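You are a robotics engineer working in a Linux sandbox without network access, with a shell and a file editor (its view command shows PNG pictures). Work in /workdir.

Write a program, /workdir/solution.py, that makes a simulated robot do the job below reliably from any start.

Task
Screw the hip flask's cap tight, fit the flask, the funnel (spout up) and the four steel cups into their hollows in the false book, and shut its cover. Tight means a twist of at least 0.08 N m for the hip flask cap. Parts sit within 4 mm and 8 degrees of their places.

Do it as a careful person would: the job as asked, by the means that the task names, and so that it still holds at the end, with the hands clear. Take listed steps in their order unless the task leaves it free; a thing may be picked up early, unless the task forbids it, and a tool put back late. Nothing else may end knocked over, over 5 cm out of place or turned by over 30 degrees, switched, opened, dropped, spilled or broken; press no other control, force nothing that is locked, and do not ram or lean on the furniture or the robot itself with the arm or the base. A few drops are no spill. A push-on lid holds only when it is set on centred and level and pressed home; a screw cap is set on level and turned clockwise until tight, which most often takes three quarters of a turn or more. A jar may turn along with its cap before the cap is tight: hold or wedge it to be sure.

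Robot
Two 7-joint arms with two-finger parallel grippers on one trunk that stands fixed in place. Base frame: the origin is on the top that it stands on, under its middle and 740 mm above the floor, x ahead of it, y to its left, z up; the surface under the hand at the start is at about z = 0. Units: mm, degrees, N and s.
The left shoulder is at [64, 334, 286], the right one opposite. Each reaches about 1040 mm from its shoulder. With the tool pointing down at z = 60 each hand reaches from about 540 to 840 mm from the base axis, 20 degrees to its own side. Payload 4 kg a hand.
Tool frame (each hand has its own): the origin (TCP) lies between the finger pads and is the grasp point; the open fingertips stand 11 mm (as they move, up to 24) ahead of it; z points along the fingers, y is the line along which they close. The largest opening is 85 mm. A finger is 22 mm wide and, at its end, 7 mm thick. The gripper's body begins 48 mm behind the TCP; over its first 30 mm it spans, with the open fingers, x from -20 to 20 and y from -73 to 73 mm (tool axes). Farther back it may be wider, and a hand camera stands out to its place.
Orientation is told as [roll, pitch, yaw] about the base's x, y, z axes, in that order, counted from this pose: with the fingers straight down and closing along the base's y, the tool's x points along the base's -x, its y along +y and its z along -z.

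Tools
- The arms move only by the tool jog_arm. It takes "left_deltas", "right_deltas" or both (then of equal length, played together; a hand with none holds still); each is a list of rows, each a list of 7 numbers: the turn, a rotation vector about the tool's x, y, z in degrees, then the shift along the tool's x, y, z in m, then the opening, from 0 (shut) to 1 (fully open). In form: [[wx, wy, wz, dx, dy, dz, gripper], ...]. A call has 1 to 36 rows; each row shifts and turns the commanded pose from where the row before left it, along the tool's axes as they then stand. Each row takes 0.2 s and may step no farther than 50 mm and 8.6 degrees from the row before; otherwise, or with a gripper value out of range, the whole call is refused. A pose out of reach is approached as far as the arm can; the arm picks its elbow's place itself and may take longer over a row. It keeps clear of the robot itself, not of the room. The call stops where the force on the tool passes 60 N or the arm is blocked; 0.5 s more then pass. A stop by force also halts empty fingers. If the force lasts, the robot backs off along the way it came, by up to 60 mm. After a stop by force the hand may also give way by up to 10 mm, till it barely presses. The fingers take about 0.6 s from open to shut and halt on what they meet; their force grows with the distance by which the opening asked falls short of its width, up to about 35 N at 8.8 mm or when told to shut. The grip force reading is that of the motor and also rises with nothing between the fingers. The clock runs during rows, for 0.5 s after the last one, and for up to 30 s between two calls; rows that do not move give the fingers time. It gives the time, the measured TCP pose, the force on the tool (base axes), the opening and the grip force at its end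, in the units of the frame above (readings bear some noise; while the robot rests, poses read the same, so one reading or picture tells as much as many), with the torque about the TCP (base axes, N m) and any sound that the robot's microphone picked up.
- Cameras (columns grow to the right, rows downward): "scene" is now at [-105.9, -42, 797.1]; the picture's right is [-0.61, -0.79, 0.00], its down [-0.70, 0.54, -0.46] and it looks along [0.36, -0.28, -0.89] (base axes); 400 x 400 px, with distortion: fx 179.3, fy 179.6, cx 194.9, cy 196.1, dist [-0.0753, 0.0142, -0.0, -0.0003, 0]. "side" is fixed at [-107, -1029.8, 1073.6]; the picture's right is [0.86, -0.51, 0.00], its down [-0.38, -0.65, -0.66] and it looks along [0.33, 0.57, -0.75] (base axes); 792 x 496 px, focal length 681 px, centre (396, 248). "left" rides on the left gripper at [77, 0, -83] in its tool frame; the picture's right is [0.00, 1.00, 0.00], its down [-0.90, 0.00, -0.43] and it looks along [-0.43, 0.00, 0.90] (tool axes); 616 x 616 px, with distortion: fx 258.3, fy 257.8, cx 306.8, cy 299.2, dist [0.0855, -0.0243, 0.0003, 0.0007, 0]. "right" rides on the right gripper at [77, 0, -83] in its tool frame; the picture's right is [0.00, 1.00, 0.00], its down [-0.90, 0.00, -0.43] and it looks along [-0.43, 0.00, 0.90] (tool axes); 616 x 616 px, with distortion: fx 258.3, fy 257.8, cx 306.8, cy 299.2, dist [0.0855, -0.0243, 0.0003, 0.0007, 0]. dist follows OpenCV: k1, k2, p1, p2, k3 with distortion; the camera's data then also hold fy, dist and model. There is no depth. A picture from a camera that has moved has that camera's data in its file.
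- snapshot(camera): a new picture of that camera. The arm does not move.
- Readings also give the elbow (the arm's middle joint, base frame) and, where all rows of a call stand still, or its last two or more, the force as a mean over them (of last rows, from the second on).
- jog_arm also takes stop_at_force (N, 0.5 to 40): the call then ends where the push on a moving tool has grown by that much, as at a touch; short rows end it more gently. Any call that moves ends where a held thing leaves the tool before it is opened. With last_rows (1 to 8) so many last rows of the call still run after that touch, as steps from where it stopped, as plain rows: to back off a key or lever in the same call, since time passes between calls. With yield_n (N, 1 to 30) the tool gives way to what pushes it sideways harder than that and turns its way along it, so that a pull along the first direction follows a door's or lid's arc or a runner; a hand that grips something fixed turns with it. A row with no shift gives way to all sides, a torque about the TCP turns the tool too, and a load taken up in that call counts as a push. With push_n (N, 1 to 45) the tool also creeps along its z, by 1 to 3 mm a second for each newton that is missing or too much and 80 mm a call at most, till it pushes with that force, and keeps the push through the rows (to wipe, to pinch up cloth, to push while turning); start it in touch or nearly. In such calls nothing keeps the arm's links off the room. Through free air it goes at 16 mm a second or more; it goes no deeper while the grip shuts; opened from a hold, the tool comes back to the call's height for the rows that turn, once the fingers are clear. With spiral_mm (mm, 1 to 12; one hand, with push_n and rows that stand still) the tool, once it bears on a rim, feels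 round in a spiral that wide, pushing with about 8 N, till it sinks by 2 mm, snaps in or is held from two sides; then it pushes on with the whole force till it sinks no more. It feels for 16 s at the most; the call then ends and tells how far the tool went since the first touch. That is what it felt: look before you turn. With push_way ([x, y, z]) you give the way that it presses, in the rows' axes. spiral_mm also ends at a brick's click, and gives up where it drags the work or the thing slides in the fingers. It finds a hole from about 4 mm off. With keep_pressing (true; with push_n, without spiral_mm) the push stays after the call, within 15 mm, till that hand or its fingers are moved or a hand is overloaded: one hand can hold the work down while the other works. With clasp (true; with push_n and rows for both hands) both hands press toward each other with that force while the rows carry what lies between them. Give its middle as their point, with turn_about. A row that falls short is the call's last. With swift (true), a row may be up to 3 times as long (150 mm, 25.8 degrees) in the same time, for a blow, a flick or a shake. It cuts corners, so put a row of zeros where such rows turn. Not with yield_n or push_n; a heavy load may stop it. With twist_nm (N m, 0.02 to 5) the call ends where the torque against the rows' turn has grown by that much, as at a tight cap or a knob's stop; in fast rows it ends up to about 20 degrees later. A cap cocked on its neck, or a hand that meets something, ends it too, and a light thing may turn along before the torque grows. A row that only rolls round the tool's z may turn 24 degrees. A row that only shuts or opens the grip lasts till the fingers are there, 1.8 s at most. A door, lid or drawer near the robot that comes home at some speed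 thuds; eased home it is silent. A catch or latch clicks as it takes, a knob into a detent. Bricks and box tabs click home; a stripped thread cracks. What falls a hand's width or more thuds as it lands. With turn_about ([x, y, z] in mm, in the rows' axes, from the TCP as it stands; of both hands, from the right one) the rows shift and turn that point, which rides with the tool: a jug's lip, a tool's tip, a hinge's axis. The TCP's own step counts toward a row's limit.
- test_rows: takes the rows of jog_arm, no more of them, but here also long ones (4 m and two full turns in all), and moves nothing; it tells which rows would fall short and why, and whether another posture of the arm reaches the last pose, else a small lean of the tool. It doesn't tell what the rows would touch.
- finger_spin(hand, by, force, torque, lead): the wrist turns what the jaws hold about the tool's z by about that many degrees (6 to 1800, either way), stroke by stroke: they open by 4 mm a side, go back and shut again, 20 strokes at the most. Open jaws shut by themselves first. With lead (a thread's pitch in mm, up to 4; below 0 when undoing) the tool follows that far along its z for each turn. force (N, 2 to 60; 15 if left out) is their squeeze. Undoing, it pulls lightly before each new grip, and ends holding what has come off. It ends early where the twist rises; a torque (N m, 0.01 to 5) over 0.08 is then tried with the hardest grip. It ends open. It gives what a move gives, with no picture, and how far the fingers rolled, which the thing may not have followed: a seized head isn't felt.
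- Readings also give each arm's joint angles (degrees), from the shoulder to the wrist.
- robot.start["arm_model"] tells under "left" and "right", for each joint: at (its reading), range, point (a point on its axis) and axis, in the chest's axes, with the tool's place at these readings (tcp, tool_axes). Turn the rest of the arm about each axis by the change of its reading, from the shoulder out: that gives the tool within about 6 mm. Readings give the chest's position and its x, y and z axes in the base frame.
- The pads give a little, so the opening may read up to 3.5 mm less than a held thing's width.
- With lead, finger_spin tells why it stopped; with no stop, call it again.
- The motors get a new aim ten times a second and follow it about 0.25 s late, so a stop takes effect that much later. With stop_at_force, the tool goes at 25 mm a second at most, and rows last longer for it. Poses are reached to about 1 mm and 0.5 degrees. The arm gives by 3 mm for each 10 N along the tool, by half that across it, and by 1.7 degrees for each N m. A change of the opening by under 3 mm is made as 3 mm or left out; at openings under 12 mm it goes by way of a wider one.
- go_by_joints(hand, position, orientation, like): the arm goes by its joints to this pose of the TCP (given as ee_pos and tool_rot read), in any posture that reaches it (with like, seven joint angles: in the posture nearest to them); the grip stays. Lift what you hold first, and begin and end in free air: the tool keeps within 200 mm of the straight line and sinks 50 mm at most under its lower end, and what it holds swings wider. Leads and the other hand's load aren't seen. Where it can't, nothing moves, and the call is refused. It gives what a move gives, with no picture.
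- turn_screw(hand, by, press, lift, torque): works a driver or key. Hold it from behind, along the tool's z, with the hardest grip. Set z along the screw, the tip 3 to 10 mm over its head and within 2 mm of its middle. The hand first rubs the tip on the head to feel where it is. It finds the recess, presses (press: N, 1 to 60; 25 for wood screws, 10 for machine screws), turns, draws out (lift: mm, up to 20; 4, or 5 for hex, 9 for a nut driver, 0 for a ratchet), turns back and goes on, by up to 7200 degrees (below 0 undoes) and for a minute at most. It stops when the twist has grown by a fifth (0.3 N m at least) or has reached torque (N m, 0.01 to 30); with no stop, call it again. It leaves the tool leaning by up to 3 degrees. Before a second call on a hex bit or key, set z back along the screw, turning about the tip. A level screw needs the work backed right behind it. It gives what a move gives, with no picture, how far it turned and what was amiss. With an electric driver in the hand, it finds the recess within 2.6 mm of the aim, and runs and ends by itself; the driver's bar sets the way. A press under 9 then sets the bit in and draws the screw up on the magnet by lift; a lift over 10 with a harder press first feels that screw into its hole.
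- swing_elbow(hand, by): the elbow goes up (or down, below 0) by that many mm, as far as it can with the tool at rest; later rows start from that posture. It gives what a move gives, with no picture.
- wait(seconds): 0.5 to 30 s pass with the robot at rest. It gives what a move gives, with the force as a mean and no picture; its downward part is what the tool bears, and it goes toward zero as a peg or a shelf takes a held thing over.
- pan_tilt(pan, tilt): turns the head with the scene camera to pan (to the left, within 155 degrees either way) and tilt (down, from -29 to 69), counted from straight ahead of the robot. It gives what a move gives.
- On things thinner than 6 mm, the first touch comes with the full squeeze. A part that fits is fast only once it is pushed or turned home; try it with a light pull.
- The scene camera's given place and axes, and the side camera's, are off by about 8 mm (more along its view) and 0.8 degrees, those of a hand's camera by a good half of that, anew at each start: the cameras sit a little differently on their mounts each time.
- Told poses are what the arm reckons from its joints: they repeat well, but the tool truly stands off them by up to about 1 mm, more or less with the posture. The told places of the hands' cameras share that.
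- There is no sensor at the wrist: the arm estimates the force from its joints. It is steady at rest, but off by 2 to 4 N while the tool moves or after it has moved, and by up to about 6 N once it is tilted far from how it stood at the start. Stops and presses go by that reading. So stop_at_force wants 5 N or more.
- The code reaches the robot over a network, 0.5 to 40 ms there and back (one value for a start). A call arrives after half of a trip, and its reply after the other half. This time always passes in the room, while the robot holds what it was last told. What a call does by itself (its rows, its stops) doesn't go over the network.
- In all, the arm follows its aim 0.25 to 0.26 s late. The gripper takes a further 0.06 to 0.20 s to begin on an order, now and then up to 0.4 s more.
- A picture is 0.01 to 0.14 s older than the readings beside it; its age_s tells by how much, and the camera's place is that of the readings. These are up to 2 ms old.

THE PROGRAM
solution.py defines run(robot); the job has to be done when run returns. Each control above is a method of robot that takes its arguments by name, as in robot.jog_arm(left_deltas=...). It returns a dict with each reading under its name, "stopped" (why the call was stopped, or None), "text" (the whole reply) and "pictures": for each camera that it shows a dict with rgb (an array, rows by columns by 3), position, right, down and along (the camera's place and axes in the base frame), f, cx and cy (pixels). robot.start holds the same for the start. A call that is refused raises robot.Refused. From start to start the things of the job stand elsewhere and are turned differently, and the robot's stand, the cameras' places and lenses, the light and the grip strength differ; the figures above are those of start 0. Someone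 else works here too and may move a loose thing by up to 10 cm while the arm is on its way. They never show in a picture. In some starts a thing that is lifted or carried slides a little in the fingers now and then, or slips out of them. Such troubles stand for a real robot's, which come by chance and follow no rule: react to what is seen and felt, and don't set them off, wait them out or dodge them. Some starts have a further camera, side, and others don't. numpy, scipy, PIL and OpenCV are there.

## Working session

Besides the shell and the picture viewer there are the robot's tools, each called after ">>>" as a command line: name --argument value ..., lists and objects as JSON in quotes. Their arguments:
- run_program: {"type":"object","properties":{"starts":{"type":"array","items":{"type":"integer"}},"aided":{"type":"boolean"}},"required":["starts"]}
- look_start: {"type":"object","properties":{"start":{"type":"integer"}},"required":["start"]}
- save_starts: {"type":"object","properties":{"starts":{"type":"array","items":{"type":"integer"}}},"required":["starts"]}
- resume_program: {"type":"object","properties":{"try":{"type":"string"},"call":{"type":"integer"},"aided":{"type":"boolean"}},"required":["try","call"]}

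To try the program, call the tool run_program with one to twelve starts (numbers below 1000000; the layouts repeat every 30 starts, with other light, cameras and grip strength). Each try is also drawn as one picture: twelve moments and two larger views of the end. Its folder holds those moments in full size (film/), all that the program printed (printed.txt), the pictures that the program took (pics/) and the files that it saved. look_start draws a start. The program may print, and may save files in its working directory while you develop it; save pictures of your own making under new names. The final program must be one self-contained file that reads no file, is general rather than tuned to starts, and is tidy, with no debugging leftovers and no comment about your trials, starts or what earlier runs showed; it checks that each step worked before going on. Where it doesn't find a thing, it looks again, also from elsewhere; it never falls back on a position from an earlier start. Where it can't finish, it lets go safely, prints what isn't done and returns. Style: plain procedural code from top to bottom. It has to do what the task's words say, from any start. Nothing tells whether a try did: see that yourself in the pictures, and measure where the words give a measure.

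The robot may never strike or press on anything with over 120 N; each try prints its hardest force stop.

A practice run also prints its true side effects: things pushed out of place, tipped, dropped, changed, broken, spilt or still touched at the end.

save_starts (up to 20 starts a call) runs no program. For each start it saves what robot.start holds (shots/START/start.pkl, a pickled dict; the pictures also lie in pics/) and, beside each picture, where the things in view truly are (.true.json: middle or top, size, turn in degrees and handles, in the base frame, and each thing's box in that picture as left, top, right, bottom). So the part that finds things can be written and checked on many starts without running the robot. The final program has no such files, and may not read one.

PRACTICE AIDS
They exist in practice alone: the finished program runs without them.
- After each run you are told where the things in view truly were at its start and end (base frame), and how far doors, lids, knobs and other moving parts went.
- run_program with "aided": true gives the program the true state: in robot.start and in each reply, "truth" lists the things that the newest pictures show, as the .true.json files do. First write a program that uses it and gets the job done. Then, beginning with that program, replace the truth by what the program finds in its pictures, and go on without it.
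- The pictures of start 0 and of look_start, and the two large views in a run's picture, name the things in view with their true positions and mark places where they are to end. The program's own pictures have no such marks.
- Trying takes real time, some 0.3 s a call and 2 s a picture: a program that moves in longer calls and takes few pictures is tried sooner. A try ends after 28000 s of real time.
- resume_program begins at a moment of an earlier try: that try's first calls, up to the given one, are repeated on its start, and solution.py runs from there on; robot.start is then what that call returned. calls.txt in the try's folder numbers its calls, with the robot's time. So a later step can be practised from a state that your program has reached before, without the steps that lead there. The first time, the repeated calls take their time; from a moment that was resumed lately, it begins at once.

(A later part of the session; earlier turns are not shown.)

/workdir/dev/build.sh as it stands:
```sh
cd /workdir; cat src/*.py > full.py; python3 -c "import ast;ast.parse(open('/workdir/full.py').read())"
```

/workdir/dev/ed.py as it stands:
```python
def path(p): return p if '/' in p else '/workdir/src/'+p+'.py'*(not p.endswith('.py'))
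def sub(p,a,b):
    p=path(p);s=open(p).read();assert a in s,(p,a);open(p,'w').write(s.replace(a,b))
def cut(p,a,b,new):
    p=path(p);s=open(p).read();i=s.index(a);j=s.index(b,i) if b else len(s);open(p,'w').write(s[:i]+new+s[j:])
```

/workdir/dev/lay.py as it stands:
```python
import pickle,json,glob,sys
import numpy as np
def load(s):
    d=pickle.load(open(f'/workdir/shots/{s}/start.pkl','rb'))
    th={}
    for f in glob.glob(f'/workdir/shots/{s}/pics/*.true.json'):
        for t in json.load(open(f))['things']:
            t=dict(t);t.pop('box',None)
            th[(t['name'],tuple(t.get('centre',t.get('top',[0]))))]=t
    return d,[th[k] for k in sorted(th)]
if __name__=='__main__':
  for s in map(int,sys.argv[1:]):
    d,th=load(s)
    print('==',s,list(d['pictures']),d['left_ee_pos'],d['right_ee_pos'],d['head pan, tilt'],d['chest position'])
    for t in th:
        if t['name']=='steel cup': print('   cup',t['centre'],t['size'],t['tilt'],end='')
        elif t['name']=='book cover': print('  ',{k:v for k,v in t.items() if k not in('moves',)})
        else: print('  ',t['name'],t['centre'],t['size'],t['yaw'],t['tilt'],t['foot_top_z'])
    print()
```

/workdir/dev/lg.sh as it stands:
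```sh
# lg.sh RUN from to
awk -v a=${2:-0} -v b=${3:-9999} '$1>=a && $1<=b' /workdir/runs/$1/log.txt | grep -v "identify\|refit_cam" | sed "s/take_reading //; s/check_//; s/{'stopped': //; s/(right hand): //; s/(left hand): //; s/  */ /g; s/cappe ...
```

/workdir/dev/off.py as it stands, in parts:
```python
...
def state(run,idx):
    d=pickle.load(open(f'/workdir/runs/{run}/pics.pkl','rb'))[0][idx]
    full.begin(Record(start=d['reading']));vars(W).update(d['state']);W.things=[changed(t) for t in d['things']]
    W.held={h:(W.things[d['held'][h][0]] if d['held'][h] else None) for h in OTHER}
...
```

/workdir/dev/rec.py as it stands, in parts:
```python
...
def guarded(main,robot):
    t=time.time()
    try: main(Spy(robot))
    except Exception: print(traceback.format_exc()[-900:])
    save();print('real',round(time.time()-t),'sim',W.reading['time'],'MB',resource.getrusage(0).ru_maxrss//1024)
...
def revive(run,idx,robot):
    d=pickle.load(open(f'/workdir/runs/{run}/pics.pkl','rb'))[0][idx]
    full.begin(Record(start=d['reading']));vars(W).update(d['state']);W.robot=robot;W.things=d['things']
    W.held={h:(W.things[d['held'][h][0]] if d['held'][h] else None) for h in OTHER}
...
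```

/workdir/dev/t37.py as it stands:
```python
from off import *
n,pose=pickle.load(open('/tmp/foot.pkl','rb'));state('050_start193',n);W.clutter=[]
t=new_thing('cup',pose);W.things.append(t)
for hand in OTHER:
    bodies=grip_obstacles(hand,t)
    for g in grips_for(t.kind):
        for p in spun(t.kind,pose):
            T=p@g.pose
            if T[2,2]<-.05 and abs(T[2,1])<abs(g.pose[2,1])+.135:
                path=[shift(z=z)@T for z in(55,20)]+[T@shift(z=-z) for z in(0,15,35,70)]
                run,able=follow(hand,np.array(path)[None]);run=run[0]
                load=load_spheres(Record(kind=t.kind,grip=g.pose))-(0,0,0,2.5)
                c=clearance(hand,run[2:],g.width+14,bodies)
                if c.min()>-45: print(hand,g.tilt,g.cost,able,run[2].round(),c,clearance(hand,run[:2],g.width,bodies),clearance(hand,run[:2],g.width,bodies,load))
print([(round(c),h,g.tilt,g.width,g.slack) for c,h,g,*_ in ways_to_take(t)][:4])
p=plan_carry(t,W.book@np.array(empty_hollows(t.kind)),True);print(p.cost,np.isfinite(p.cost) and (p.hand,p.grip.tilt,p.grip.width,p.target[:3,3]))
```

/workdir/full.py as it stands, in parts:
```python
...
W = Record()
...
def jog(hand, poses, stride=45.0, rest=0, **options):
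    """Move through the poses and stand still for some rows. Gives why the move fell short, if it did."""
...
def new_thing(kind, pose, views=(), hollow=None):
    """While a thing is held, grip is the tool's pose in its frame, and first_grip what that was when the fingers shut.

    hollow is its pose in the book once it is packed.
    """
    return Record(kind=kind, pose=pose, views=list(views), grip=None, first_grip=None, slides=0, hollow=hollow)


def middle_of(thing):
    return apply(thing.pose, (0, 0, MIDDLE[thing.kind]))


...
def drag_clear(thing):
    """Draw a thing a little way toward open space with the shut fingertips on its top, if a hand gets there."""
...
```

```bash
cd /workdir && sed -n 1,505p src/70_carry.py
```

```text
# ---------------------------------------------------------------- planning grips

BACK_OFF, LIFT = 70.0, 55.0
TILT_COSTS = {tilt: (tilt / 18) ** 2 for tilt in (0, 15, -15, 30, -30, 45, -45)}


def new_grip(tip, tilt, width, yaw=0, cost=0.0, packs=False, then=np.eye(4)):
    """A grip with the middle of the fingertips at tip (along the heading yaw, and up) in the thing's frame.

    packs tells whether the thing can be set into its hollow with it. The fingers come opened wider than it by slack.
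    """
    pose = turn("z", yaw) @ shift(tip[0], 0, tip[1]) @ hand_down(0, tilt) @ shift(z=-fingertip(width)) @ then
    return Record(pose=pose, tilt=tilt, width=width, slack=14, cost=cost, packs=packs)


def past(height, depth, tilt):
    """Where the fingertips are when they reach depth beyond a height on the thing's axis."""
    return -depth * np.sin(np.radians(tilt)), height - depth * np.cos(np.radians(tilt))


def cup_grips():
    """By the rim, across the body, from end to end, and by the wall with one finger inside."""
    return ([new_grip(past(36, 11, tilt), tilt, 37, 0, cost, True) for tilt, cost in {**TILT_COSTS, 60: 12}.items()]
            + [new_grip(past(34, 5, tilt), tilt, 37, 0, 14) for tilt in (60, 85, -85, 105)]
            + [new_grip(past(20, 6, tilt), tilt, 33, 0, 9) for tilt in (120, 135, -135, 180)]
            + [new_grip(past(20, 5, 80), 80, 35, 0, 20)]
            + [new_grip(past(18.5, 5, 90), 90, 37, 0, 35, then=turn("z", side)) for side in (90, -90)]
            + [new_grip((0, 27), 0, 6, 0, 35, then=shift(y=side)) for side in (15.4, -15.4)])


def funnel_grips():
    """By the spout, and across the rim."""
    return ([new_grip(past(31, 5.5 * np.cos(np.radians(tilt)), tilt), tilt, 8.6, 0, 2 * cost, True)
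             for tilt, cost in TILT_COSTS.items()]
            + [new_grip((-5.5, 12.4), 70, 38, 0, 30), new_grip(past(34, 3, 116), 116, 8.6, 0, 30)]
            + [new_grip(past(4, 8, tilt), tilt, 38, 0, 9) for tilt in (110, -110)])


def cap_grips():
    """Across it from above, from the side and from below, and from end to end; then by the little that a hollow leaves of it.

    The first is the one to screw it on with.
    """
    sines = {tilt: np.sin(np.radians(tilt)) for tilt in TILT_COSTS}
    sideways = (0, 10, 45, 18), (-2.2, 11.7, 60, 9), (-6.5, 7.5, 90, 4), (-2.2, 3.3, 120, 9)
    return ([new_grip((-7 * sines[tilt], 2.4 + 11 * abs(sines[tilt])), tilt, 18.5, 0, cost, tilt == 0)
             for tilt, cost in TILT_COSTS.items()]
            + [new_grip((side * x, z), side * tilt, 18.5, 0, cost) for side in (1, -1) for x, z, tilt, cost in sideways]
            + [new_grip((0, 12.6), 180, 18.5, 0, 9)]
            + [new_grip((x, 7.5), 90, 15, 0, 32 + x, then=turn("z", side)) for x in (-6.5, 3.5) for side in (90, -90)]
            + [new_grip((0, z), tilt, 18.5, 0, 35) for z, tilt in ((11.6, 0), (3.4, 180))])


def flask_grips(capped):
    """By the cap if it has one, by the shoulders, by its faces, and across the middle of a face."""
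    grips = [new_grip((0, CAP_SEAT + 2.4), 0, 18.5, 0, 6)] if capped else []
    grips += [new_grip(past(CAP_SEAT + 12, 5, tilt), tilt, 18.5, yaw, 40)
              for tilt, yaw in product((70, -70), range(0, 180, 45)) if capped]
    grips += [new_grip(past(80, 10, tilt), tilt, 58, 90, cost / 2) for tilt, cost in {**TILT_COSTS, 60: 12}.items()]
    grips += [new_grip(past(82, 8, tilt), tilt, 20, 0, cost / 2) for tilt, cost in TILT_COSTS.items() if not capped]
    grips += [new_grip(past(55, -5, tilt), tilt, 20, 0, 14) for tilt in (45, -45, 65, -65, 90, -90, 115, -115)]
    grips += [new_grip(past(49, -15, tilt), tilt, 20, 0, 24) for tilt in (90, -90)]
    for lean, side in product((0, 6, -6, 12, -12, 20, -20, 30, -30), (1, -1)):
        tilt, depth = side * (90 - lean), max(5 - abs(lean) / 6, 2)
        grips.append(new_grip(past(47, depth, tilt), tilt, 58, 90, (lean / 12) ** 2, abs(lean) <= 20))
    return grips


def grips_for(kind):
    if "flask" in kind:
        return flask_grips(kind != "flask")
    return {"cup": cup_grips, "funnel": funnel_grips, "cap": cap_grips}[kind]()


def makeshift_grips(kind):
    """For a thing in a tight spot: the usual grips with the fingers barely open, leant over and shifted to a pad's edge."""
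    grips = []
    for grip, lean, aside in product(grips_for(kind), (0, 20, -20), (0, 6, -6)):
        tip = shift(z=fingertip(grip.width) - 3)
        pose = grip.pose @ tip @ turn("y", lean) @ shift(aside) @ inverse(tip)
        grips.append(changed(grip, pose=pose, slack=8, cost=30 + grip.cost / 3 + abs(lean) / 5 + abs(aside), packs=False))
    return grips


def spun(kind, poses):
    """The poses, each with all the turns about the thing's axis that leave it looking the same."""
    return np.asarray(poses)[..., None, :, :] @ turn("z", np.arange(0, 360, 180 if "flask" in kind else 15))


def grip_costs(hand, kind, poses, grip, bodies, slack, least_room=0.5):
    """What it costs to take up or set down a thing in each of the poses with a grip, and the joints at each.

    The fingers come and go along the tool's axis, opened wider by slack. The thing goes straight up or down, and may
    brush what it lay against.
    """
    tools = (poses @ grip.pose).reshape(-1, 4, 4)
    costs, joints = np.full(len(tools), np.inf), np.zeros((len(tools), 6))
    slant = abs(grip.pose[2, 1]) + (0.75 if "flask" in kind else 0.135)
    level = np.flatnonzero((np.abs(tools[:, 2, 1]) < slant) & (tools[:, 2, 2] < -0.05))
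    if len(level):
        path = [shift(z=z) @ tools[level] for z in (LIFT, 20)] + [tools[level] @ shift(z=-z) for z in (0, 15, 35, BACK_OFF)]
        run, able = follow(hand, np.stack(path, 1))
        level, run = level[able], run[able]
    if len(level):
        load = load_spheres(Record(kind=kind, grip=grip.pose)) - (0, 0, 0, 2.5)
        empty = clearance(hand, run[:, 2:].reshape(-1, 6), grip.width + slack, bodies).reshape(-1, 4)
        loaded = clearance(hand, run[:, :2].reshape(-1, 6), grip.width, bodies, load).reshape(-1, 2)
        room = np.minimum(empty.min(1), loaded.min(1))
        costs[level] = np.where(room > least_room, 2 * strain(run).max(1) + 12 / np.maximum(room, 0.5), np.inf)
        joints[level] = run[:, 2]
    for shunned_hand, pose in W.shunned:
        alike = (length(tools[:, :3, 3] - pose[:3, 3]) < 25) & (np.abs(tools[:, :3, :3] - pose[:3, :3]).max((1, 2)) < 0.35)
        costs += 15 * alike * (shunned_hand == hand)
    return costs.reshape(poses.shape[:-2]), joints.reshape(poses.shape[:-2] + (6,))


def grip_obstacles(hand, thing=None, nearer=0.0):
    """What will be in a hand's way, but for one thing, once the other arm is parked.

    The hand may come nearer by some mm to what is otherwise given a berth.
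    """
    other = OTHER[hand]
    arm = arm_solids(other) if is_parked(other) else [rod(W.shoulder[other], W.shoulder[other] + UPPER_ARM * UP, 62, "arm")]
    return arm + [changed(body, half=body.half - nearer, corner=max(body.corner - nearer, 0)) if body.name in BERTHS else body
                  for body in obstacles(hand, [thing], other_arm=False)]


def free_spots(thing, room):
    """Places on the table with room round them, out of the cover's reach and away from the edges."""
    spots = table_cells(50, 0)
    spots = spots[inland(spots) > 110]
    bodies = stand_solids()[:2] + [block(W.book, (-250, 90), (-122, 122), (0, 140))]
    bodies += [body for other in W.things if other is not thing for body in thing_solids(other)]
    free = np.min([distance_to(body, spots + 15 * UP) for body in bodies], 0) > room
    return spots[free & (np.min([length((spots - foot)[:, :2]) for foot in W.shoulder.values()], 0) > 280)]


def held_grip(hand):
    return changed(W.grip[hand], pose=W.held[hand].grip)


def ways_with(thing, grips, nearer=0.0):
    """For each free hand and each of the grips with which the thing can be had, the best (cost, hand, grip, pose, joints)."""
    ways, poses = [], spun(thing.kind, thing.pose)
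    for hand in [hand for hand in OTHER if W.held[hand] is None]:
        bodies = grip_obstacles(hand, thing, nearer)
        for grip in grips:
            costs, joints = grip_costs(hand, thing.kind, poses, grip, bodies, grip.slack)
            costs = costs + effort(joints_now(hand), joints) / 2 + grip.cost + change_cost(hand)
            best = np.argmin(costs)
            if np.isfinite(costs[best]):
                ways.append((costs[best], hand, grip, poses[best], joints[best]))
    return sorted(ways, key=lambda way: way[0])


def ways_to_take(thing):
    """The grip that a hand has on the thing, or else the usual ways to take it, or else the best makeshifts."""
    for hand in OTHER:
        if W.held[hand] is thing:
            return [(0.0, hand, held_grip(hand), thing.pose, joints_now(hand))]
    return ways_with(thing, grips_for(thing.kind)) or ways_with(thing, makeshift_grips(thing.kind), 7)[:12]


def best_move(thing, ways, targets, extra=0.0, final=False):
    """The cheapest way to bring the thing to one of the target poses, each of which may bear an extra cost."""
    best, targets = Record(cost=np.inf), spun(thing.kind, targets)
    for cost, hand, grip, pose, first in sorted(ways, key=lambda way: way[0]):
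        if cost + np.min(extra) < best.cost:
            costs, joints = grip_costs(hand, thing.kind, targets, grip, grip_obstacles(hand, thing), 4)
            costs = cost + costs + effort(first, joints) / 2 + np.reshape(extra, (-1, 1))
            index = np.unravel_index(np.argmin(costs), costs.shape)
            if costs[index] < best.cost:
                best = Record(cost=costs[index], hand=hand, grip=grip, start=pose, target=targets[index],
                              cover=W.cover, final=final)
    return best


def relay_poses(thing, hands):
    """Poses in which the thing could be put aside on the table, within good reach of one of the hands."""
    spots = free_spots(thing, 95 if "flask" in thing.kind else 70)
    reach = np.min([np.abs(length((spots - W.shoulder[hand])[:, :2]) - 450) for hand in hands], 0)
    way = length(spots - thing.pose[:3, 3]) + length(spots - W.book[:3, 3]) / 2 + reach
    if "flask" in thing.kind:
        leans = [lean for lean in LEANS[thing.kind] if lean >= 0 or abs(thing.pose[2, 0]) > 0.5]
    else:
        leans = [lean for lean in LEANS[thing.kind] if lean < angle_between(thing.pose[:3, 2], UP) + 60]
    rests = [turn("z", yaw) @ resting(thing.kind, lean) for lean in leans
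             for yaw in (range(0, 360, 30) if lean % 180 or "flask" in thing.kind else (0,))]
    return (frame(spots[np.argsort(way)[:40:2]])[:, None] @ np.array(rests)).reshape(-1, 4, 4)


def handling_costs(hand, thing, poses, grip, bodies, slack=14):
    """What it costs to take up or set down the thing with a grip in each of the poses, from whichever side is best."""
    return grip_costs(hand, thing.kind, spun(thing.kind, poses), grip, bodies, slack)[0].min(1)


def plan_relay(thing, ways, onward, further=0):
    """A move to where the thing can be had in one of the onward ways, after up to further more such moves.

    Each onward way is a cost, a hand, a grip and the obstacles that there will be then.
    """
    if not ways or not onward:
        return Record(cost=np.inf)
    hands = sorted({way[1] for way in onward + ways * further})
    poses = np.vstack([relay_poses(thing, [hand]) for hand in hands]) if further else relay_poses(thing, hands)
    costs = np.min([cost + handling_costs(hand, thing, poses, grip, bodies) for cost, hand, grip, bodies in onward], 0)
    moves = [handling_costs(hand, thing, poses, grip, grip_obstacles(hand, thing)) + grip.cost / 2
             for hand in hands for grip in grips_for(thing.kind) if further]
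    for _ in range(further):
        costs = np.min([costs] + [at_poses + np.min(at_poses + costs) + 60 for at_poses in moves], 0)
    return best_move(thing, ways, poses, costs + 25)


def cover_choices():
    """While planning, suppose the cover as it is and then swung the other way. Yields what each costs."""
    now = W.cover
    try:
        yield 0
        W.cover = other_cover_angle()
        yield 18
    finally:
        W.cover = now


def plan_carry(thing, targets, packing):
    """The next move toward one of the targets: straight there, or to where the thing can be gripped anew."""
    plans, ways, onward = [], {}, []
    for toll in cover_choices():
        ways[toll] = [(cost + toll, *rest) for cost, *rest in ways_to_take(thing) if thing.grip is None or not toll]
        plans.append(best_move(thing, [way for way in ways[toll] if way[2].packs or not packing], targets, final=True))
    if min(plan.cost for plan in plans) > 30:
        for toll in cover_choices():
            for hand, grip in product(OTHER, [grip for grip in grips_for(thing.kind) if grip.packs or not packing]):
                bodies = grip_obstacles(hand, thing)
                cost = handling_costs(hand, thing, targets, grip, bodies, 4).min() + grip.cost
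                onward.append((cost + toll + 8 * (hand not in W.calibrated), hand, grip, bodies))
        onward = sorted((way for way in onward if np.isfinite(way[0])), key=lambda way: way[0])
        plans += [plan_relay(thing, ways[toll], onward[:10]) for toll in cover_choices()]
    if np.isinf(min(plan.cost for plan in plans)):
        plans += [plan_relay(thing, ways[toll], onward, 2) for toll in cover_choices()]
    return min(plans, key=lambda plan: plan.cost)


# ---------------------------------------------------------------- taking up and setting down

def lose(thing, why):
    """Note that a thing is not where it was taken to be, so that it is searched for."""
    for hand in OTHER:
        if W.held[hand] is thing:
            W.held[hand] = None
    W.things = [other for other in W.things if other is not thing]
    W.last_seen.append(middle_of(thing))
    raise Trouble(f"the {thing.kind} {why}")


def check_resting(hand, thing):
    """Look whether a thing still rests where it did, and measure its pose anew."""
    view, axes = look(hand), frame(middle_of(thing))
    views = thing.views[:2] + [view]
    bodies = screens_near(axes[:3, 3], views, [thing])
    turning = 0 if "flask" not in thing.kind and abs(thing.pose[2, 2]) > 0.99 else 2
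    if hand not in W.calibrated or not edges_in_sight(thing.kind, thing.pose, [view], bodies):
        return
    pose, score = refine(thing.kind, thing.pose, [view], bodies, axes, (2.5, 2.5, 0, 0, 0, turning), 0.004)
    if score < 0.33:
        lose(thing, "is not where it was")
    if length(step_between(thing.pose, pose)) > 2.5:
        views = [view]
    thing.pose = refine(thing.kind, pose, views, bodies, axes, (0.5, 0.5, 0, 0, 0, turning / 2))[0]
    thing.views = views[::-1]
    if set_right_way_round(thing, [view], 0.25):
        raise Trouble(f"the {thing.kind} lies the other way round")


def check_seated(hand, thing, views):
    """Make sure by the pictures, or else by closer ones, that a packed thing sits in its hollow."""
    if not (sits_in_hollow(thing, views) or sits_in_hollow(thing, close_views(hand, middle_of(thing), 3))):
        lose(thing, "does not sit in its hollow")


def check_held(hand):
    """Look how the held thing now sits in the fingers. Gives the picture.

    A small thing that has slid is not fitted anywhere before it has been set down and gripped anew.
    """
    thing, view = W.held[hand], look(hand)
    if hand not in W.calibrated:
        return view
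    pose, score = fit_held(thing, view)
    if score > 0.3:
        thing.pose, thing.grip = pose, inverse(pose) @ view.tool
    slide = step_between(thing.first_grip @ shift(z=16), thing.grip @ shift(z=16))
    slid = score < 0.37 or length(slide[:3]) > 2.5 or length(slide[3:]) > 7
    if slid and W.grip[hand].packs and "flask" not in thing.kind and thing.slides < 3:
        W.grip[hand].packs, thing.slides = False, thing.slides + 1
    return view


def note_grip(hand, thing, grip, tool):
    """Note that a hand holds a thing; tool is the tool's pose in the thing's frame."""
    W.held[hand], W.grip[hand] = thing, changed(grip)
    thing.grip, thing.first_grip, thing.views, thing.hollow = tool, tool, [], None


def settle(hand, pose):
    """Go to a pose nearby as exactly as the joints allow."""
    move(hand, [pose], 6, rest=1)
    for _ in range(2):
        if length(step_between(pose, tool_pose(hand))[:3]) > 0.5:
            correct(hand)
            move(hand, [pose], 6, rest=1)


def take(hand, thing, grip, pose):
    """Grip a thing that rests in the given one of its like poses, and lift it."""
    use(hand)
    thing.pose = pose
    set_opening(hand, grip.width + grip.slack)
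    W.shunned.append((hand, pose @ grip.pose))
    travel(hand, follow(hand, pose @ grip.pose @ shift(z=[0, -BACK_OFF]))[0][1])
    check_resting(hand, thing)
    tool = thing.pose @ grip.pose
    if not robot_accepts(hand, [tool @ shift(z=-35), tool, shift(z=20) @ tool]):
        raise Trouble(f"the {hand} arm cannot reach the {thing.kind} that way")
    move(hand, [tool @ shift(z=-BACK_OFF + 10), tool @ shift(z=-32)], 14)
    correct(hand)
    move(hand, [tool @ shift(z=-28), tool], 5, stop_at_force=12)
    if length(step_between(tool, tool_pose(hand))[:3]) > 0.8:
        settle(hand, tool)
    set_opening(hand, grip.width - 10)
    if abs(W.reading[hand + "_width"] - grip.width) > 4.5:
        let_go(hand, grip.width + grip.slack)
        lose(thing, "did not come to lie between the fingers")
    W.shunned.pop()
    seat = inverse(tool_pose(hand)) @ thing.pose
    note_grip(hand, thing, grip, grip.pose @ shift(*(inverse(grip.pose)[:3, 3] - seat[:3, 3]) * (1, 0, 1)))
    move(hand, shift(z=[3, 10, LIFT]) @ W.aim[hand], 16, rest=1)
    check_held(hand)


def let_go(hand, opening):
    """Open the fingers, giving way to the book if they are close to its wall, and draw them back."""
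    thing, W.held[hand] = W.held[hand], None
    if thing is not None:
        thing.grip = None
    spheres, sides = hand_spheres(min(opening, FULL_OPENING)), (0.0, -1.8, 1.8)
    room = gaps(apply(W.aim[hand] @ shift(y=sides), spheres[:, :3]), spheres[:, 3], book_solids())
    set_opening(hand, opening, sides[np.argmax(np.minimum(room, 6) + (1, 0, 0))])
    move(hand, [W.aim[hand] @ shift(z=-20)], 7)
    move(hand, [W.aim[hand] @ shift(z=20 - BACK_OFF)], 20, rest=1)


def line_up(hand, target, in_book):
    """Hold the thing just over a target, looking again as long as it is found to have slid. Gives the last picture."""
    thing, view, before = W.held[hand], check_held(hand), None
    for _ in range(4):
        cost = grip_costs(hand, thing.kind, target[None], held_grip(hand), grip_obstacles(hand, thing), 2, -2.0)[0][0]
        if np.isinf(cost) or in_book and not W.grip[hand].packs:
            raise Trouble(f"the {thing.kind} has slid in the fingers")
        if before is not None and length(step_between(before, thing.grip)) < 6:
            break
        before = thing.grip
        if jog(hand, [shift(z=18) @ target @ thing.grip], 5, rest=1, stop_at_force=10) and in_book:
            W.grip[hand].packs = False
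            raise Trouble(f"the {thing.kind} meets something over its hollow")
        view = check_held(hand)
    return view


def lower(hand, tool, overshoot):
    """Go straight down to a pose, but stop at a light touch. Tells whether the tool got there."""
    jog(hand, [shift(z=-overshoot) @ tool], 3, stop_at_force=6)
    return tool_pose(hand)[2, 3] < tool[2, 3] + 2 + overshoot


def feel_for_table(hand, target):
    """Lower the held thing till it bears on the table. An early touch counts if it comes twice alike. Tells whether it bears."""
    line_up(hand, target, False)
    before = np.inf
    for _ in range(4):
        if lower(hand, target @ W.held[hand].grip, 4) or abs(W.aim[hand][2, 3] - before) < 1.5:
            return True
        before = W.aim[hand][2, 3]
        move(hand, [shift(z=6) @ W.aim[hand]], 4)
    return False


def feel_into_hollow(hand, hollow):
    """Lower the held thing into a hollow, trying a little to all sides where it meets the rim. Tells whether it went in."""
    thing = W.held[hand]
    for offsets in ([(0, 0), (1.3, 0), (-1.3, 0)], [(0, 0), (0, 1.3), (0, -1.3)],
                    [(2.4, 0), (-2.4, 0), *product((1.5, -1.5), repeat=2)]):
        book, count, share = measure_book(line_up(hand, W.book @ hollow, True))
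        if count < 30 or share < 0.45:
            book = W.book
        elif length(step_between(W.book, book)) > 2.5:
            book_has_moved(book)
        tool = book @ hollow @ thing.grip
        for x, y in offsets:
            moved = frame(x * np.cross(UP, tool[:3, 1]) + y * tool[:3, 1]) @ tool
            settle(hand, shift(z=14.5) @ moved)
            if lower(hand, moved, 2):
                return True
            move(hand, [shift(z=4) @ W.aim[hand]], 4)
    return False


def set_down(hand, target, hollow):
    """Bring the held thing over a target on the table or else over a hollow, lower it till it bears, and let go."""
    thing, in_book = W.held[hand], hollow is not None
    if in_book and not W.grip[hand].packs:
        raise Trouble(f"the {thing.kind} has slid in the fingers")
    tool = (W.book @ hollow if in_book else target) @ thing.grip
    W.shunned.append((hand, tool))
    travel(hand, follow(hand, shift(z=[0, LIFT]) @ tool)[0][1])
    if not (feel_into_hollow(hand, hollow) if in_book else feel_for_table(hand, target)):
        W.grip[hand].packs = False
        raise Trouble(f"the {thing.kind} does not go down into its place")
    W.shunned.pop()
    thing.pose, thing.hollow = W.book @ hollow if in_book else target, hollow
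    let_go(hand, W.grip[hand].width + (5 if in_book else 9))
    if in_book:
        check_seated(hand, thing, [look(hand)])
    else:
        check_resting(hand, thing)


def make_move(thing, plan, packing=False):
    """Carry out a planned move, or else the step that has to come before it. Tells whether the move itself was made."""
    if np.isinf(plan.cost):
        make_room(thing)
    elif abs(plan.cover - W.cover) > 20:
        swing_cover(plan.cover)
    elif W.held[OTHER[plan.hand]] is None and not is_parked(OTHER[plan.hand]):
        park(OTHER[plan.hand])
    else:
        hollow = inverse(W.book) @ plan.target if packing and plan.final else None
        if W.held[plan.hand] is not thing:
            take(plan.hand, thing, plan.grip, plan.start)
        set_down(plan.hand, plan.target, hollow)
        return True
    return False


def put_aside(thing):
    """Bring a thing to any free place on the table. Tells whether there was a way."""
    for _ in range(3):
        ways = ways_to_take(thing)
        plan = best_move(thing, ways, relay_poses(thing, [way[1] for way in ways] or OTHER))
        if np.isinf(plan.cost) or make_move(thing, plan):
            return np.isfinite(plan.cost)
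    return False


def drag_clear(thing):
    """Draw a thing a little way toward open space with the shut fingertips on its top, if a hand gets there."""
    skin, drags = apply(thing.pose, skin_points(thing.kind, 2.0)), frame(28 * turn("z", np.arange(0, 360, 15))[:, :3, 0])
    top, dragged = skin[skin[:, 2] > skin[:, 2].max() - 2].mean(0), apply(drags, skin * (1, 1, 0) + WALL_TOP * UP)
    for hand in sorted(OTHER, key=change_cost):
        bodies = grip_obstacles(hand, thing, 7)
        drag = drags[np.argmax(np.minimum(gaps(dragged, 0, bodies), inland(dragged).min(1)) + 10 * W.dice.random(len(drags)))]
        yaw, tilt, aside = combinations(np.arange(0, 360, 15), range(-60, 61, 15), (0, 7, -7))
        tools = frame(top) @ hand_down(yaw, tilt) @ shift(aside, 0, -fingertip(0))
        paths = np.stack([shift(z=LIFT) @ tools, tools, drag @ tools, shift(z=LIFT) @ drag @ tools], 1)
        joints, able = follow(hand, paths)
        room = clearance(hand, joints.reshape(-1, 6), 0, bodies).reshape(-1, 4).min(1)
        costs = np.where(able & (room > 0.5), np.abs(tilt) + np.abs(aside) + 12 / room + 2 * strain(joints).max(1), np.inf)
        if np.isfinite(costs).any():
            use(hand)
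            set_opening(hand, 0)
            path = paths[go_to_best(hand, joints[:, 0], costs, f"over the {thing.kind}")]
            jog(hand, [shift(z=-4) @ path[1]], 4, stop_at_force=6)
            jog(hand, [drag @ W.aim[hand]], 3, push_n=5)
            W.aim[hand] = tool_pose(hand)
            return move(hand, path[3:], 12)


def make_room(thing):
    """For want of a way to move a thing, put it down if it is held, or put a near neighbour of it aside, or drag it clear."""
    loose = [other for other in W.things if other.hollow is None and (other is not thing or thing.grip is not None)]
    for other in sorted(loose, key=lambda other: length(middle_of(other) - middle_of(thing))):
        if length(middle_of(other) - middle_of(thing)) < 110 and put_aside(other):
            return
    if thing.grip is None:
        drag_clear(thing)
        lose(thing, "lay where no hand could grip it")
    raise Trouble(f"there is no way to move the {thing.kind}")


def empty_hands(but=None):
    for thing in list(W.held.values()):
        if thing is not None and thing is not but and not put_aside(thing):
            raise Trouble(f"there is nowhere to put the {thing.kind}")


def carry(thing, targets, packing=False):
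    """Bring a thing to one of the targets, which for packing are poses in the book's frame."""
    empty_hands(but=thing)
    for _ in range(10):
        plan = plan_carry(thing, W.book @ targets if packing else targets, packing)
        if make_move(thing, plan, packing) and plan.final:
            return
    raise Trouble(f"the {thing.kind} does not get any nearer to its place")
```

```bash
cd /workdir/dev && timeout 300 python3 t37.py | tail -12; sh lg.sh 050_start193 0 9999 200 | tail -30
```

```text
right 90 35 [ True] [-131.   62.  132.   18.   46.    4.] [-23.9 -16.3  -9.4   9.1] [-20.1 -20.1] [-20.1 -20.1]
right 90 35 [False] [-125.   51.  143.   24.   32.    2.] [-29.  -21.  -10.9   2.4] [-24.7 -24.7] [-24.7 -24.7]
right 90 35 [False] [-115.   42.  154.   43.   17.   -7.] [-35.1 -29.7 -21.6  -9.1] [-30.8 -30.8] [-30.8 -30.8]
right 90 35 [False] [-94.  36. 164. -56. -10. 112.] [-38.5 -36.3 -32.9 -28.1] [-34.3 -34.3] [-34.3 -34.3]
right 90 35 [False] [-57.  35. 168.  -2. -16.  95.] [-38.5 -36.5 -33.9 -29.4] [-35. -35.] [-35. -35.]
right 90 35 [False] [ -23.   35.  162. -107.    8. -125.] [-35.6 -32.2 -28.6 -24.3] [-33.2 -33.2] [-33.2 -33.2]
right 90 35 [False] [ -4.  41. 152. -34.  19. 180.] [-27.3 -20.7 -11.9  -0. ] [-24.1 -24.1] [-24.1 -24.1]
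right 90 35 [False] [  5.  51. 141. -21.  34. 175.] [-19.9 -12.8  -6.2  10.8] [-16.2 -16.2] [-16.2 -16.2]
right 90 35 [False] [ 11.  62. 130. -16.  49. 175.] [-16.  -11.9  -3.2  12.2] [-10.6 -10.6] [-10.6 -10.6]
right 90 35 [False] [ 14.  73. 119. -14.  63. 175.] [-26.6 -25.3 -26.9 -24.8] [-10. -10.] [-10. -10.]
[]
inf False
644.6 go_by_joints right -> 646.7
650.7 find_things missing [] pics 77 (34s)
650.7 PLAN NONE (4s)
650.7 drag_clear cup [ 243 -174 15] 
650.7 back_off 
662.3 go_by_joints right -> 665.3
665.3 go_by_joints right -> 668.1
678.3 find_things missing [] pics 82 (32s)
678.3 PLAN NONE (8s)
678.3 drag_clear cup [ 244 -175 15] 
678.3 back_off 
689.6 go_by_joints right -> 693.2
693.2 go_by_joints right -> 696.7
696.7 go_by_joints right -> 700.1
700.1 go_by_joints right -> 707.3
707.3 go_by_joints right -> 709.8
709.8 go_by_joints right -> 711.8
715.9 find_things missing [] pics 87 (31s)
715.9 PLAN NONE (4s)
715.9 drag_clear cup [ 243 -175 15] 
715.9 back_off 
727.6 go_by_joints right -> 730.5
730.5 go_by_joints right -> 733.4
744.7 find_things missing [] pics 92 (32s)
744.7 PLAN NONE (8s)
744.7 drag_clear cup [ 243 -175 15] 
744.7 back_off 
744.7 back_off 
744.7 go_by_joints right -> 756.9
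756.9 go_by_joints right -> 759.6
```

```bash
cd /workdir/dev && cat sol_seat3.py; cat t38.py; cat ../src/90_run.py; sh lg.sh 050_start193 400 640 200 | tail -40
```

```text
import sys; sys.path.insert(0,'/workdir/dev')
from rec import *
def prepare(robot):
    robot.start=pickle.load(open('/workdir/shots/13/start.pkl','rb'));begin(robot);find_workplace()
    W.reading=robot.r.wait(seconds=0.5);W.aim={h:tool_pose(h) for h in OTHER};W.opening={h:min(W.reading[h+'_width'],85) for h in OTHER}
    h=nearest_hand()
    W.parts=['capped flask','funnel']+['cup']*4;W.tight=True
    W.things=[new_thing(k,W.book@p,hollow=p) for k in('capped flask','funnel','cup') for p in hollows(k)]
    use(h);return h
def main(robot):
    prepare(robot);full.begin=lambda r:None;full.run(robot)
def run(robot): guarded(main,robot)
# share of rests next to foot / trunk / book / wall with a grip (G) or a drag (D)
from off import *
import collections
class Got(Exception): pass
def got(*a): raise Got
full.use=got
rng=np.random.default_rng(1);R=collections.defaultdict(str)
for run in sys.argv[1:]:
    P=pickle.load(open(f'/workdir/runs/{run}/pics.pkl','rb'))[0];state(run,[i for i,d in enumerate(P) if 'check_held' in d['tag']][-1]);del P
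    W.held={h:None for h in OTHER};W.shunned=[];W.clutter=[];W.cover=150.
    for where in ('foot','trunk','book','wall'):
        for kind,lean in (('cup',82.5),)*5+(('funnel',116.5),)*2+(('cap',90),)*2+(('cup',0),('capped flask',90)):
            for _ in range(9999):
                T=turn('z',rng.uniform(0,360))@resting(kind,lean);a=turn('z',rng.uniform(0,360))[:3,0];r=rng.uniform(40,130)
                p={'foot':(60,-330,0)+r*a,'trunk':r*a,'book':W.book[:3,3]+(r+50)*a,'wall':apply(W.table,(apply(inverse(W.table),W.book[:3,3])[0]+rng.uniform(-300,300),W.table_y[1]-rng.uniform(3,40),0))}[where]
                T=frame(p)@T;S=apply(T,skin_points(kind,3));d=min(distance_to(b,S).min() for b in book_solids()+stand_solids()+W.walls)
                if 0<d<(99 if where=='wall' else 12) and inland(np.array(p))>(2 if where=='wall' else 25): break
            t=new_thing(kind,T);W.things=[t];r='-'
            if [x for _ in cover_choices() for x in ways_to_take(t)]: r='G'
            else:
                try: drag_clear(t)
                except Got: r='D'
            R[where]+=r
        R[where]+=' '
for k in R: print(k.ljust(6),R[k])
# ---------------------------------------------------------------- the job

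def begin(robot):
    W.robot, W.reading = robot, robot.start
    W.shoulder = {"left": np.array([60, 330, 285.8]), "right": np.array([60, -330, 285.8])}
    W.head = np.array([-150.0, -20.0, 800.0])
    W.aim = {hand: tool_pose(hand) for hand in OTHER}
    W.opening = {hand: FULL_OPENING for hand in OTHER}
    W.mount = {hand: np.eye(4) for hand in OTHER}
    W.held, W.grip, W.parked = (dict.fromkeys(OTHER) for _ in range(3))
    W.parts, W.things, W.walls, W.clutter = list(PARTS), [], [], []
    W.book_views, W.shunned, W.calibrated = [], [], set()
    W.book, W.cover, W.last_seen = None, COVER_OPEN, []
    W.table, W.cover_known, W.tight, W.shut, W.dice = None, True, False, False, np.random.default_rng(0)


def undone():
    """What is still to be done."""
    loose = missing() + [thing.kind for thing in W.things if thing.hollow is None]
    return (["the cap is not tight"] * (not W.tight) + [f"a {kind} is not in its hollow" for kind in loose if kind != "cap"]
            + ["the cover is not shut"] * (not W.shut))


def do_job():
    """Do what is still to be done, in the order of the task."""
    if W.table is None:
        find_workplace()
    if not W.cover_known:
        check_cover(nearest_hand())
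    if "cap" in W.parts:
        start_cap()
    if not W.tight:
        tighten_cap()
    for kind in ("capped flask", "funnel", "cup"):
        pack(kind)
    if W.cover > 80:
        inspect_book()
    shut_cover()


def back_off():
    """After trouble, bring the hands out into free air: an empty one back along its fingers, a laden one upward."""
    for hand in sorted(OTHER, key=lambda hand: W.held[hand] is not None):
        width = W.reading[hand + "_width"]
        if W.held[hand] is not None:
            jog(hand, [shift(z=np.clip(110 - W.aim[hand][2, 3], 0, LIFT)) @ W.aim[hand]], 12)
        elif W.aim[hand][2, 3] < 70 or clearance(hand, joints_now(hand)[None], width, obstacles(hand))[0] < 12:
            let_go(hand, width + 8)


def retire(hand):
    """Let go safely and take the hand away."""
    back_off()
    try:
        empty_hands()
    except Trouble:
        if W.held[hand] is not None and inland(W.aim[hand][:3, 3]) > 40:
            jog(hand, [shift(z=-W.aim[hand][2, 3]) @ W.aim[hand]], 4, stop_at_force=6)
            let_go(hand, W.grip[hand].width + 9)
    park(hand)


def run(robot):
    begin(robot)
    troubles, least_undone = [], len(undone())
    while undone() and len(troubles) < 22 and max(map(troubles.count, troubles), default=0) < 8:
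        try:
            if troubles:
                back_off()
                if troubles.count(troubles[-1]) % 2 == 0:
                    empty_hands()
            do_job()
        except (Trouble, robot.Refused) as trouble:
            print(f"At {W.reading['time']:.0f} s: {trouble}.")
            troubles = troubles * (len(undone()) >= least_undone) + [str(trouble)]
            least_undone = min(least_undone, len(undone()))
    for hand in sorted(OTHER, key=lambda hand: W.held[hand] is not None) if W.table is not None else ():
        try:
            retire(hand)
        except (Trouble, robot.Refused) as trouble:
            print(f"At the end: {trouble}.")
    print("Not done: " + "; ".join(undone()) + "." if undone() else "The job is done.")
484.0 go_by_joints right -> 485.4
485.4 go_by_joints right -> 487.4
487.4 go_by_joints right -> 489.9
489.9 go_by_joints right -> 491.6
491.6 TROUBLE the cup has slipped out of the fingers [0.71, 0.7]
491.6 set_down TROUBLE the cup has slipped out of the fingers [0.71, 0.7]
491.6 back_off 
494.9 go_by_joints right -> 497.5
497.5 go_by_joints right -> 499.7
499.7 go_by_joints right -> 501.8
522.3 find_things missing [] pics 57 (47s)
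522.3 PLAN NONE (13s)
522.3 drag_clear cup [ 244 -176 15] 
522.3 back_off 
531.8 go_by_joints right -> 534.9
534.9 go_by_joints right -> 537.8
548.2 find_things missing [] pics 62 (37s)
548.2 PLAN NONE (12s)
548.2 drag_clear cup [ 244 -174 15] 
548.2 back_off 
559.4 go_by_joints right -> 562.9
562.9 go_by_joints right -> 566.7
566.7 go_by_joints right -> 570.2
570.2 go_by_joints right -> 576.5
576.5 go_by_joints right -> 578.9
578.9 go_by_joints right -> 580.9
585.0 find_things missing [] pics 67 (28s)
585.0 PLAN NONE (4s)
585.0 drag_clear cup [ 243 -174 15] 
585.0 back_off 
596.6 go_by_joints right -> 599.6
599.6 go_by_joints right -> 602.4
613.2 find_things missing [] pics 72 (28s)
613.2 PLAN NONE (11s)
613.2 drag_clear cup [ 243 -175 15] 
613.2 back_off 
624.3 go_by_joints right -> 627.9
627.9 go_by_joints right -> 631.4
631.4 go_by_joints right -> 634.8
634.8 go_by_joints right -> 642.2
```

```bash
cd /workdir/dev && cat > t39.py <<'EOF'
from off import *
class Got(Exception): pass
def got(*a): raise Got
n,pose=pickle.load(open('/tmp/foot.pkl','rb'));state('050_start193',n);W.clutter=[]
t=new_thing('cup',pose);W.things.append(t)
print(n,pose[:3,3],middle_of(t))
full.use=got
for i in range(4):
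    try: drag_clear(t);print('none')
    except Got:
        import sys
        f=sys.exc_info()[2].tb_next.tb_frame.f_locals
        b=np.argmin(f['costs']);print(f['hand'],np.isfinite(f['costs']).sum(),f['yaw'][b],f['tilt'][b],f['aside'][b],f['room'][b],f['drag'][:3,3],f['joints'][b,1])
P=pickle.load(open('/workdir/runs/050_start193/pics.pkl','rb'))[0]
for i in range(52,60): print(i,P[i]['call'],P[i]['tag'],P[i]['reading']['time'])
EOF
python3 t39.py
```

```text
56 [ 112.4 -409.    13.6] [ 103.4 -393.    16. ]
right 21 120 -45 0 2.390238495138437 [ 24.2 -14.    0. ] [-58.8  44.5 134.9   1.2  45.6   0. ]
right 22 120 -45 0 2.390238495138437 [ 19.8 -19.8   0. ] [-58.8  44.5 134.9   1.2  45.6   0. ]
right 22 120 -45 0 2.390238495138437 [  7.2 -27.    0. ] [-58.8  44.5 134.9   1.2  45.6   0. ]
right 22 120 -45 0 2.390238495138437 [  7.2 -27.    0. ] [-58.8  44.5 134.9   1.2  45.6   0. ]
52 283 ['pack', 'find_missing', 'survey', 'look'] 493.0
53 286 ['pack', 'find_missing', 'survey', 'look'] 494.9
54 291 ['pack', 'find_missing', 'survey', 'look'] 501.8
55 295 ['pack', 'find_missing', 'survey', 'look'] 511.1
56 298 ['find_things', 'close_views', 'look_at', 'look'] 522.3
57 301 ['pack', 'find_missing', 'survey', 'look'] 529.9
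58 304 ['pack', 'find_missing', 'survey', 'look'] 531.8
59 308 ['pack', 'find_missing', 'survey', 'look'] 537.8
```

```bash
cd /workdir/dev && python3 - <<'EOF'
from ed import *
sub('70_carry.py',"jog(hand, [drag @ W.aim[hand]], 3, push_n=5)","jog(hand, [drag @ W.aim[hand]], 3, push_n=5, push_way=(-W.aim[hand][2, :3]).tolist())")
EOF
sh build.sh; grep -n "push_way" ../full.py; cat > sol_foot.py <<'EOF'
import sys; sys.path.insert(0,'/workdir/dev')
from rec import *
def main(robot):
    revive('050_start193',56,robot);W.reading=robot.r.wait(seconds=0.5);W.clutter=[]
    full.begin=lambda r:None;full.run(robot)
def run(robot): guarded(main,robot)
EOF
cp sol_foot.py ../solution.py; sed -n '/^def jog/,/^def move/p' ../src/20_motion.py
```

```text
2050:            jog(hand, [drag @ W.aim[hand]], 3, push_n=5, push_way=(-W.aim[hand][2, :3]).tolist())
def jog(hand, poses, stride=45.0, rest=0, **options):
    """Move through the poses and stand still for some rows. Gives why the move fell short, if it did."""
    poses = list(poses) + [poses[-1]] * rest
    rows = rows_along(W.aim[hand], poses, W.opening[hand], stride)
    W.aim[hand] = poses[-1]
    for first in range(0, len(rows), 36):
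        why = take_reading(hand, W.robot.jog_arm(**{hand + "_deltas": rows[first:first + 36]}, **options))
        if why:
            return why
    return None


def move(hand, poses, stride=45.0, rest=0, **options):
```

>>> resume_program --try "050_start193" --call 298 --aided true

```text
start 193: the program ran to its end; ended at 945 s after 242 calls; force stops 0; side effects: none; picture: runs/051_start193/film.png
truly, at the start (base frame, mm): false book middle [402.0, -346.0, 24.0], turned -136.0 degrees; hip flask middle [525.0, -493.0, 53.0], turned -19.0 degrees; small steel funnel middle [320.0, -638.0, 19.0], turned 92.0 degrees; steel cup middle [260.0, -515.0, 18.0], turned -74.0 degrees; steel cup middle [375.0, -532.0, 18.0], turned -71.0 degrees; steel cup middle [225.0, -412.0, 18.0], turned 61.0 degrees; steel cup middle [8.0, -211.0, 18.0], turned -160.0 degrees; hip flask cap middle [460.0, -727.0, 8.0], turned -176.0 degrees; book cover middle [522.0, -228.0, 94.0], turned to 150.0 degrees (shut 0.0, open 150.0)
truly, at the end (base frame, mm): false book middle [401.0, -347.0, 24.0], turned -135.0 degrees; hip flask middle [397.0, -299.0, 16.0], turned 45.0 degrees; small steel funnel middle [477.0, -380.0, 25.0], turned 167.0 degrees; steel cup middle [349.0, -359.0, 24.0], turned -43.0 degrees; steel cup middle [388.0, -399.0, 24.0], turned -71.0 degrees; steel cup middle [312.0, -322.0, 24.0], turned 32.0 degrees; steel cup middle [113.0, -380.0, 16.0], turned 6.0 degrees; hip flask cap middle [433.0, -336.0, 16.0], turned 45.0 degrees
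truly, parts that move: book cover turns from 0 (shut) to 150 (open) degrees: 150 at the start, 150 to 150 on the way, 150 at the end
At 556 s: the cup lay where no hand could grip it.
At 594 s: the cup lay where no hand could grip it.
At 666 s: the cup lay where no hand could grip it.
At 716 s: the cup lay where no hand could grip it.
At 766 s: the cup lay where no hand could grip it.
At 814 s: the cup lay where no hand could grip it.
At 885 s: the cup lay where no hand could grip it.
At 940 s: the cup lay where no hand could grip it.
Not done: a cup is not in its hollow; the cover is not shut.
real 503 sim 944.8 MB 299
```

```bash
cd /workdir/dev && sh lg.sh 051_start193 0 9999 220 | grep -v go_by | head -60; sed -n 299,345p ../runs/051_start193/calls.txt | cut -c1-200
```

```text
538.2 find_things missing [] pics 4 (11s)
538.2 PLAN NONE (3s)
544.4 TEST 14 the arm would meet the robot's body; short by 4.0 mm and 4.0 degrees; no clear posture reaches the last pose from here; it does with the tool turned by [-13.0, -8.0, 0.0] degrees about the base axes)
544.4 TEST 15 he arm would meet the robot's body; short by 3.0 mm and 3.0 degrees; no clear posture reaches the last pose from here; it does with the tool turned by [-4.0, -26.0, -15.0] degrees about the base axes)
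544.4 TEST 14 the arm would meet the robot's body; short by 5.0 mm and 6.0 degrees; no clear posture reaches the last pose from here; it does with the tool turned by [6.0, -20.0, -21.0] degrees about the base axes)
544.4 TEST 16 the arm would meet the robot's body; short by 4.0 mm and 4.0 degrees; no clear posture reaches the last pose from here; it does with the tool turned by [-18.0, 11.0, 21.0] degrees about the base axes)
551.7 right [109.0, -400.7, 56.6] 'row 14 FORCE'} 
555.7 drag_clear cup [ 244 -176 15] (15s)
555.7 back_off 
575.8 find_things missing [] pics 9 (18s)
575.8 PLAN NONE (3s)
586.0 swing_elbow right -> 587.2
590.5 right [121.0, -389.9, 55.5] 'row 14 FORCE'} 
594.5 drag_clear cup [ 235 -178 15] (15s)
594.5 back_off 
635.5 swing_elbow right -> 637.1
647.1 find_things missing [] pics 16 (46s)
647.1 PLAN NONE (3s)
662.0 right [121.8, -388.2, 55.6] 'row 14 FORCE'} 
666.1 drag_clear cup [ 233 -179 15] (16s)
666.1 back_off 
694.4 find_things missing [] pics 21 (21s)
694.4 PLAN NONE (2s)
701.8 TEST 12 he arm would meet the robot's body; short by 5.0 mm and 5.0 degrees; no clear posture reaches the last pose from here; it does with the tool turned by [-4.0, -26.0, -15.0] degrees about the base axes)
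701.8 TEST 10 the arm would meet the robot's body; short by 6.0 mm and 5.0 degrees; no clear posture reaches the last pose from here; it does with the tool turned by [2.0, -26.0, -15.0] degrees about the base axes)
701.8 TEST 13 he arm would meet the robot's body; short by 7.0 mm and 8.0 degrees; no clear posture reaches the last pose from here; it does with the tool turned by [11.0, -18.0, -21.0] degrees about the base axes)
701.8 TEST 8 the arm would meet the robot's body; short by 7.0 mm and 4.0 degrees; no clear posture reaches the last pose from here; it does with the tool turned by [-20.0, 5.0, 21.0] degrees about the base axes)
701.8 TEST 15 the arm would meet the robot's body; short by 5.0 mm and 7.0 degrees; no clear posture reaches the last pose from here; it does with the tool turned by [5.0, -21.0, -21.0] degrees about the base axes)
701.8 TEST 6 the arm would meet the robot's body; short by 9.0 mm and 4.0 degrees; no clear posture reaches the last pose from here; it does with the tool turned by [-21.0, 0.0, 21.0] degrees about the base axes)
701.8 TEST 17 right hand would fall short: row 14, 15, 16, 17 (row 14: the arm would meet the robot's body; short by 2.0 mm and 3.0 degrees; no clear posture reaches the last pose from here)
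711.8 right [124.0, -385.8, 56.8] 'row 14 FORCE'} 
716.0 drag_clear cup [ 231 -176 15] (19s)
716.0 back_off 
745.9 find_things missing [] pics 26 (22s)
745.9 PLAN NONE (3s)
753.2 TEST 12 he arm would meet the robot's body; short by 6.0 mm and 5.0 degrees; no clear posture reaches the last pose from here; it does with the tool turned by [-4.0, -26.0, -15.0] degrees about the base axes)
753.2 TEST 10 the arm would meet the robot's body; short by 7.0 mm and 5.0 degrees; no clear posture reaches the last pose from here; it does with the tool turned by [2.0, -26.0, -15.0] degrees about the base axes)
753.2 TEST 13 he arm would meet the robot's body; short by 7.0 mm and 8.0 degrees; no clear posture reaches the last pose from here; it does with the tool turned by [11.0, -18.0, -21.0] degrees about the base axes)
753.2 TEST 8 the arm would meet the robot's body; short by 8.0 mm and 5.0 degrees; no clear posture reaches the last pose from here; it does with the tool turned by [-20.0, 5.0, 21.0] degrees about the base axes)
753.2 TEST 15 the arm would meet the robot's body; short by 6.0 mm and 8.0 degrees; no clear posture reaches the last pose from here; it does with the tool turned by [5.0, -20.0, -21.0] degrees about the base axes)
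753.2 TEST 6 the arm would meet the robot's body; short by 9.0 mm and 4.0 degrees; no clear posture reaches the last pose from here; it does with the tool turned by [-21.0, 0.0, 21.0] degrees about the base axes)
753.2 TEST 17 right hand would fall short: row 14, 15, 16, 17 (row 14: the arm would meet the robot's body; short by 3.0 mm and 4.0 degrees; no clear posture reaches the last pose from here)
757.2 swing_elbow right -> 758.3
761.6 right [124.4, -386.1, 56.6] 'row 14 FORCE'} 
765.6 drag_clear cup [ 231 -176 15] (19s)
765.6 back_off 
796.4 find_things missing [] pics 32 (26s)
796.4 PLAN NONE (2s)
809.9 right [125.4, -385.0, 55.2] 'row 14 FORCE'} 
814.1 drag_clear cup [ 230 -178 15] (17s)
814.1 back_off 
854.5 swing_elbow right -> 856.1
865.8 find_things missing [] pics 39 (49s)
865.8 PLAN NONE (3s)
881.4 right [124.9, -386.5, 55.2] 'row 14 FORCE'} 
885.4 drag_clear cup [ 230 -179 15] (17s)
885.4 back_off 
920.8 find_things missing [] pics 45 (30s)
920.8 PLAN NONE (3s)
929.5 TEST 9 the arm would meet the robot's body; short by 5.0 mm and 3.0 degrees; no clear posture reaches the last pose from here; it does with the tool turned by [2.0, -26.0, -15.0] degrees about the base axes)
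299 523.4 s wait
300 523.7 s test_rows
301 525.6 s jog_arm
302 525.7 s snapshot
303 525.8 s test_rows
304 528.5 s jog_arm
305 528.5 s snapshot
306 528.6 s test_rows
307 531.4 s jog_arm
308 531.4 s snapshot
309 535.4 s test_rows
310 538.2 s jog_arm
311 538.2 s snapshot
312 544.4 s jog_arm
313 544.4 s test_rows
314 544.5 s test_rows
315 544.6 s test_rows
316 544.8 s test_rows
317 544.9 s test_rows
318 548.4 s jog_arm
319 551.7 s jog_arm
320 554.2 s jog_arm
321 555.7 s jog_arm
322 555.9 s test_rows
323 558.7 s jog_arm
324 558.7 s snapshot
325 558.8 s test_rows
326 560.5 s jog_arm
327 560.5 s snapshot
328 560.7 s test_rows
329 563.0 s go_by_joints
330 565.9 s go_by_joints
331 565.9 s snapshot
332 570.4 s test_rows
333 571.8 s jog_arm
334 571.8 s snapshot
335 571.9 s test_rows
336 575.8 s jog_arm
337 575.8 s snapshot
338 584.5 s jog_arm
339 584.5 s test_rows
340 586.0 s jog_arm
341 587.2 s swing_elbow
342 590.5 s jog_arm
343 593.0 s jog_arm
344 594.5 s jog_arm
345 594.7 s test_rows
```

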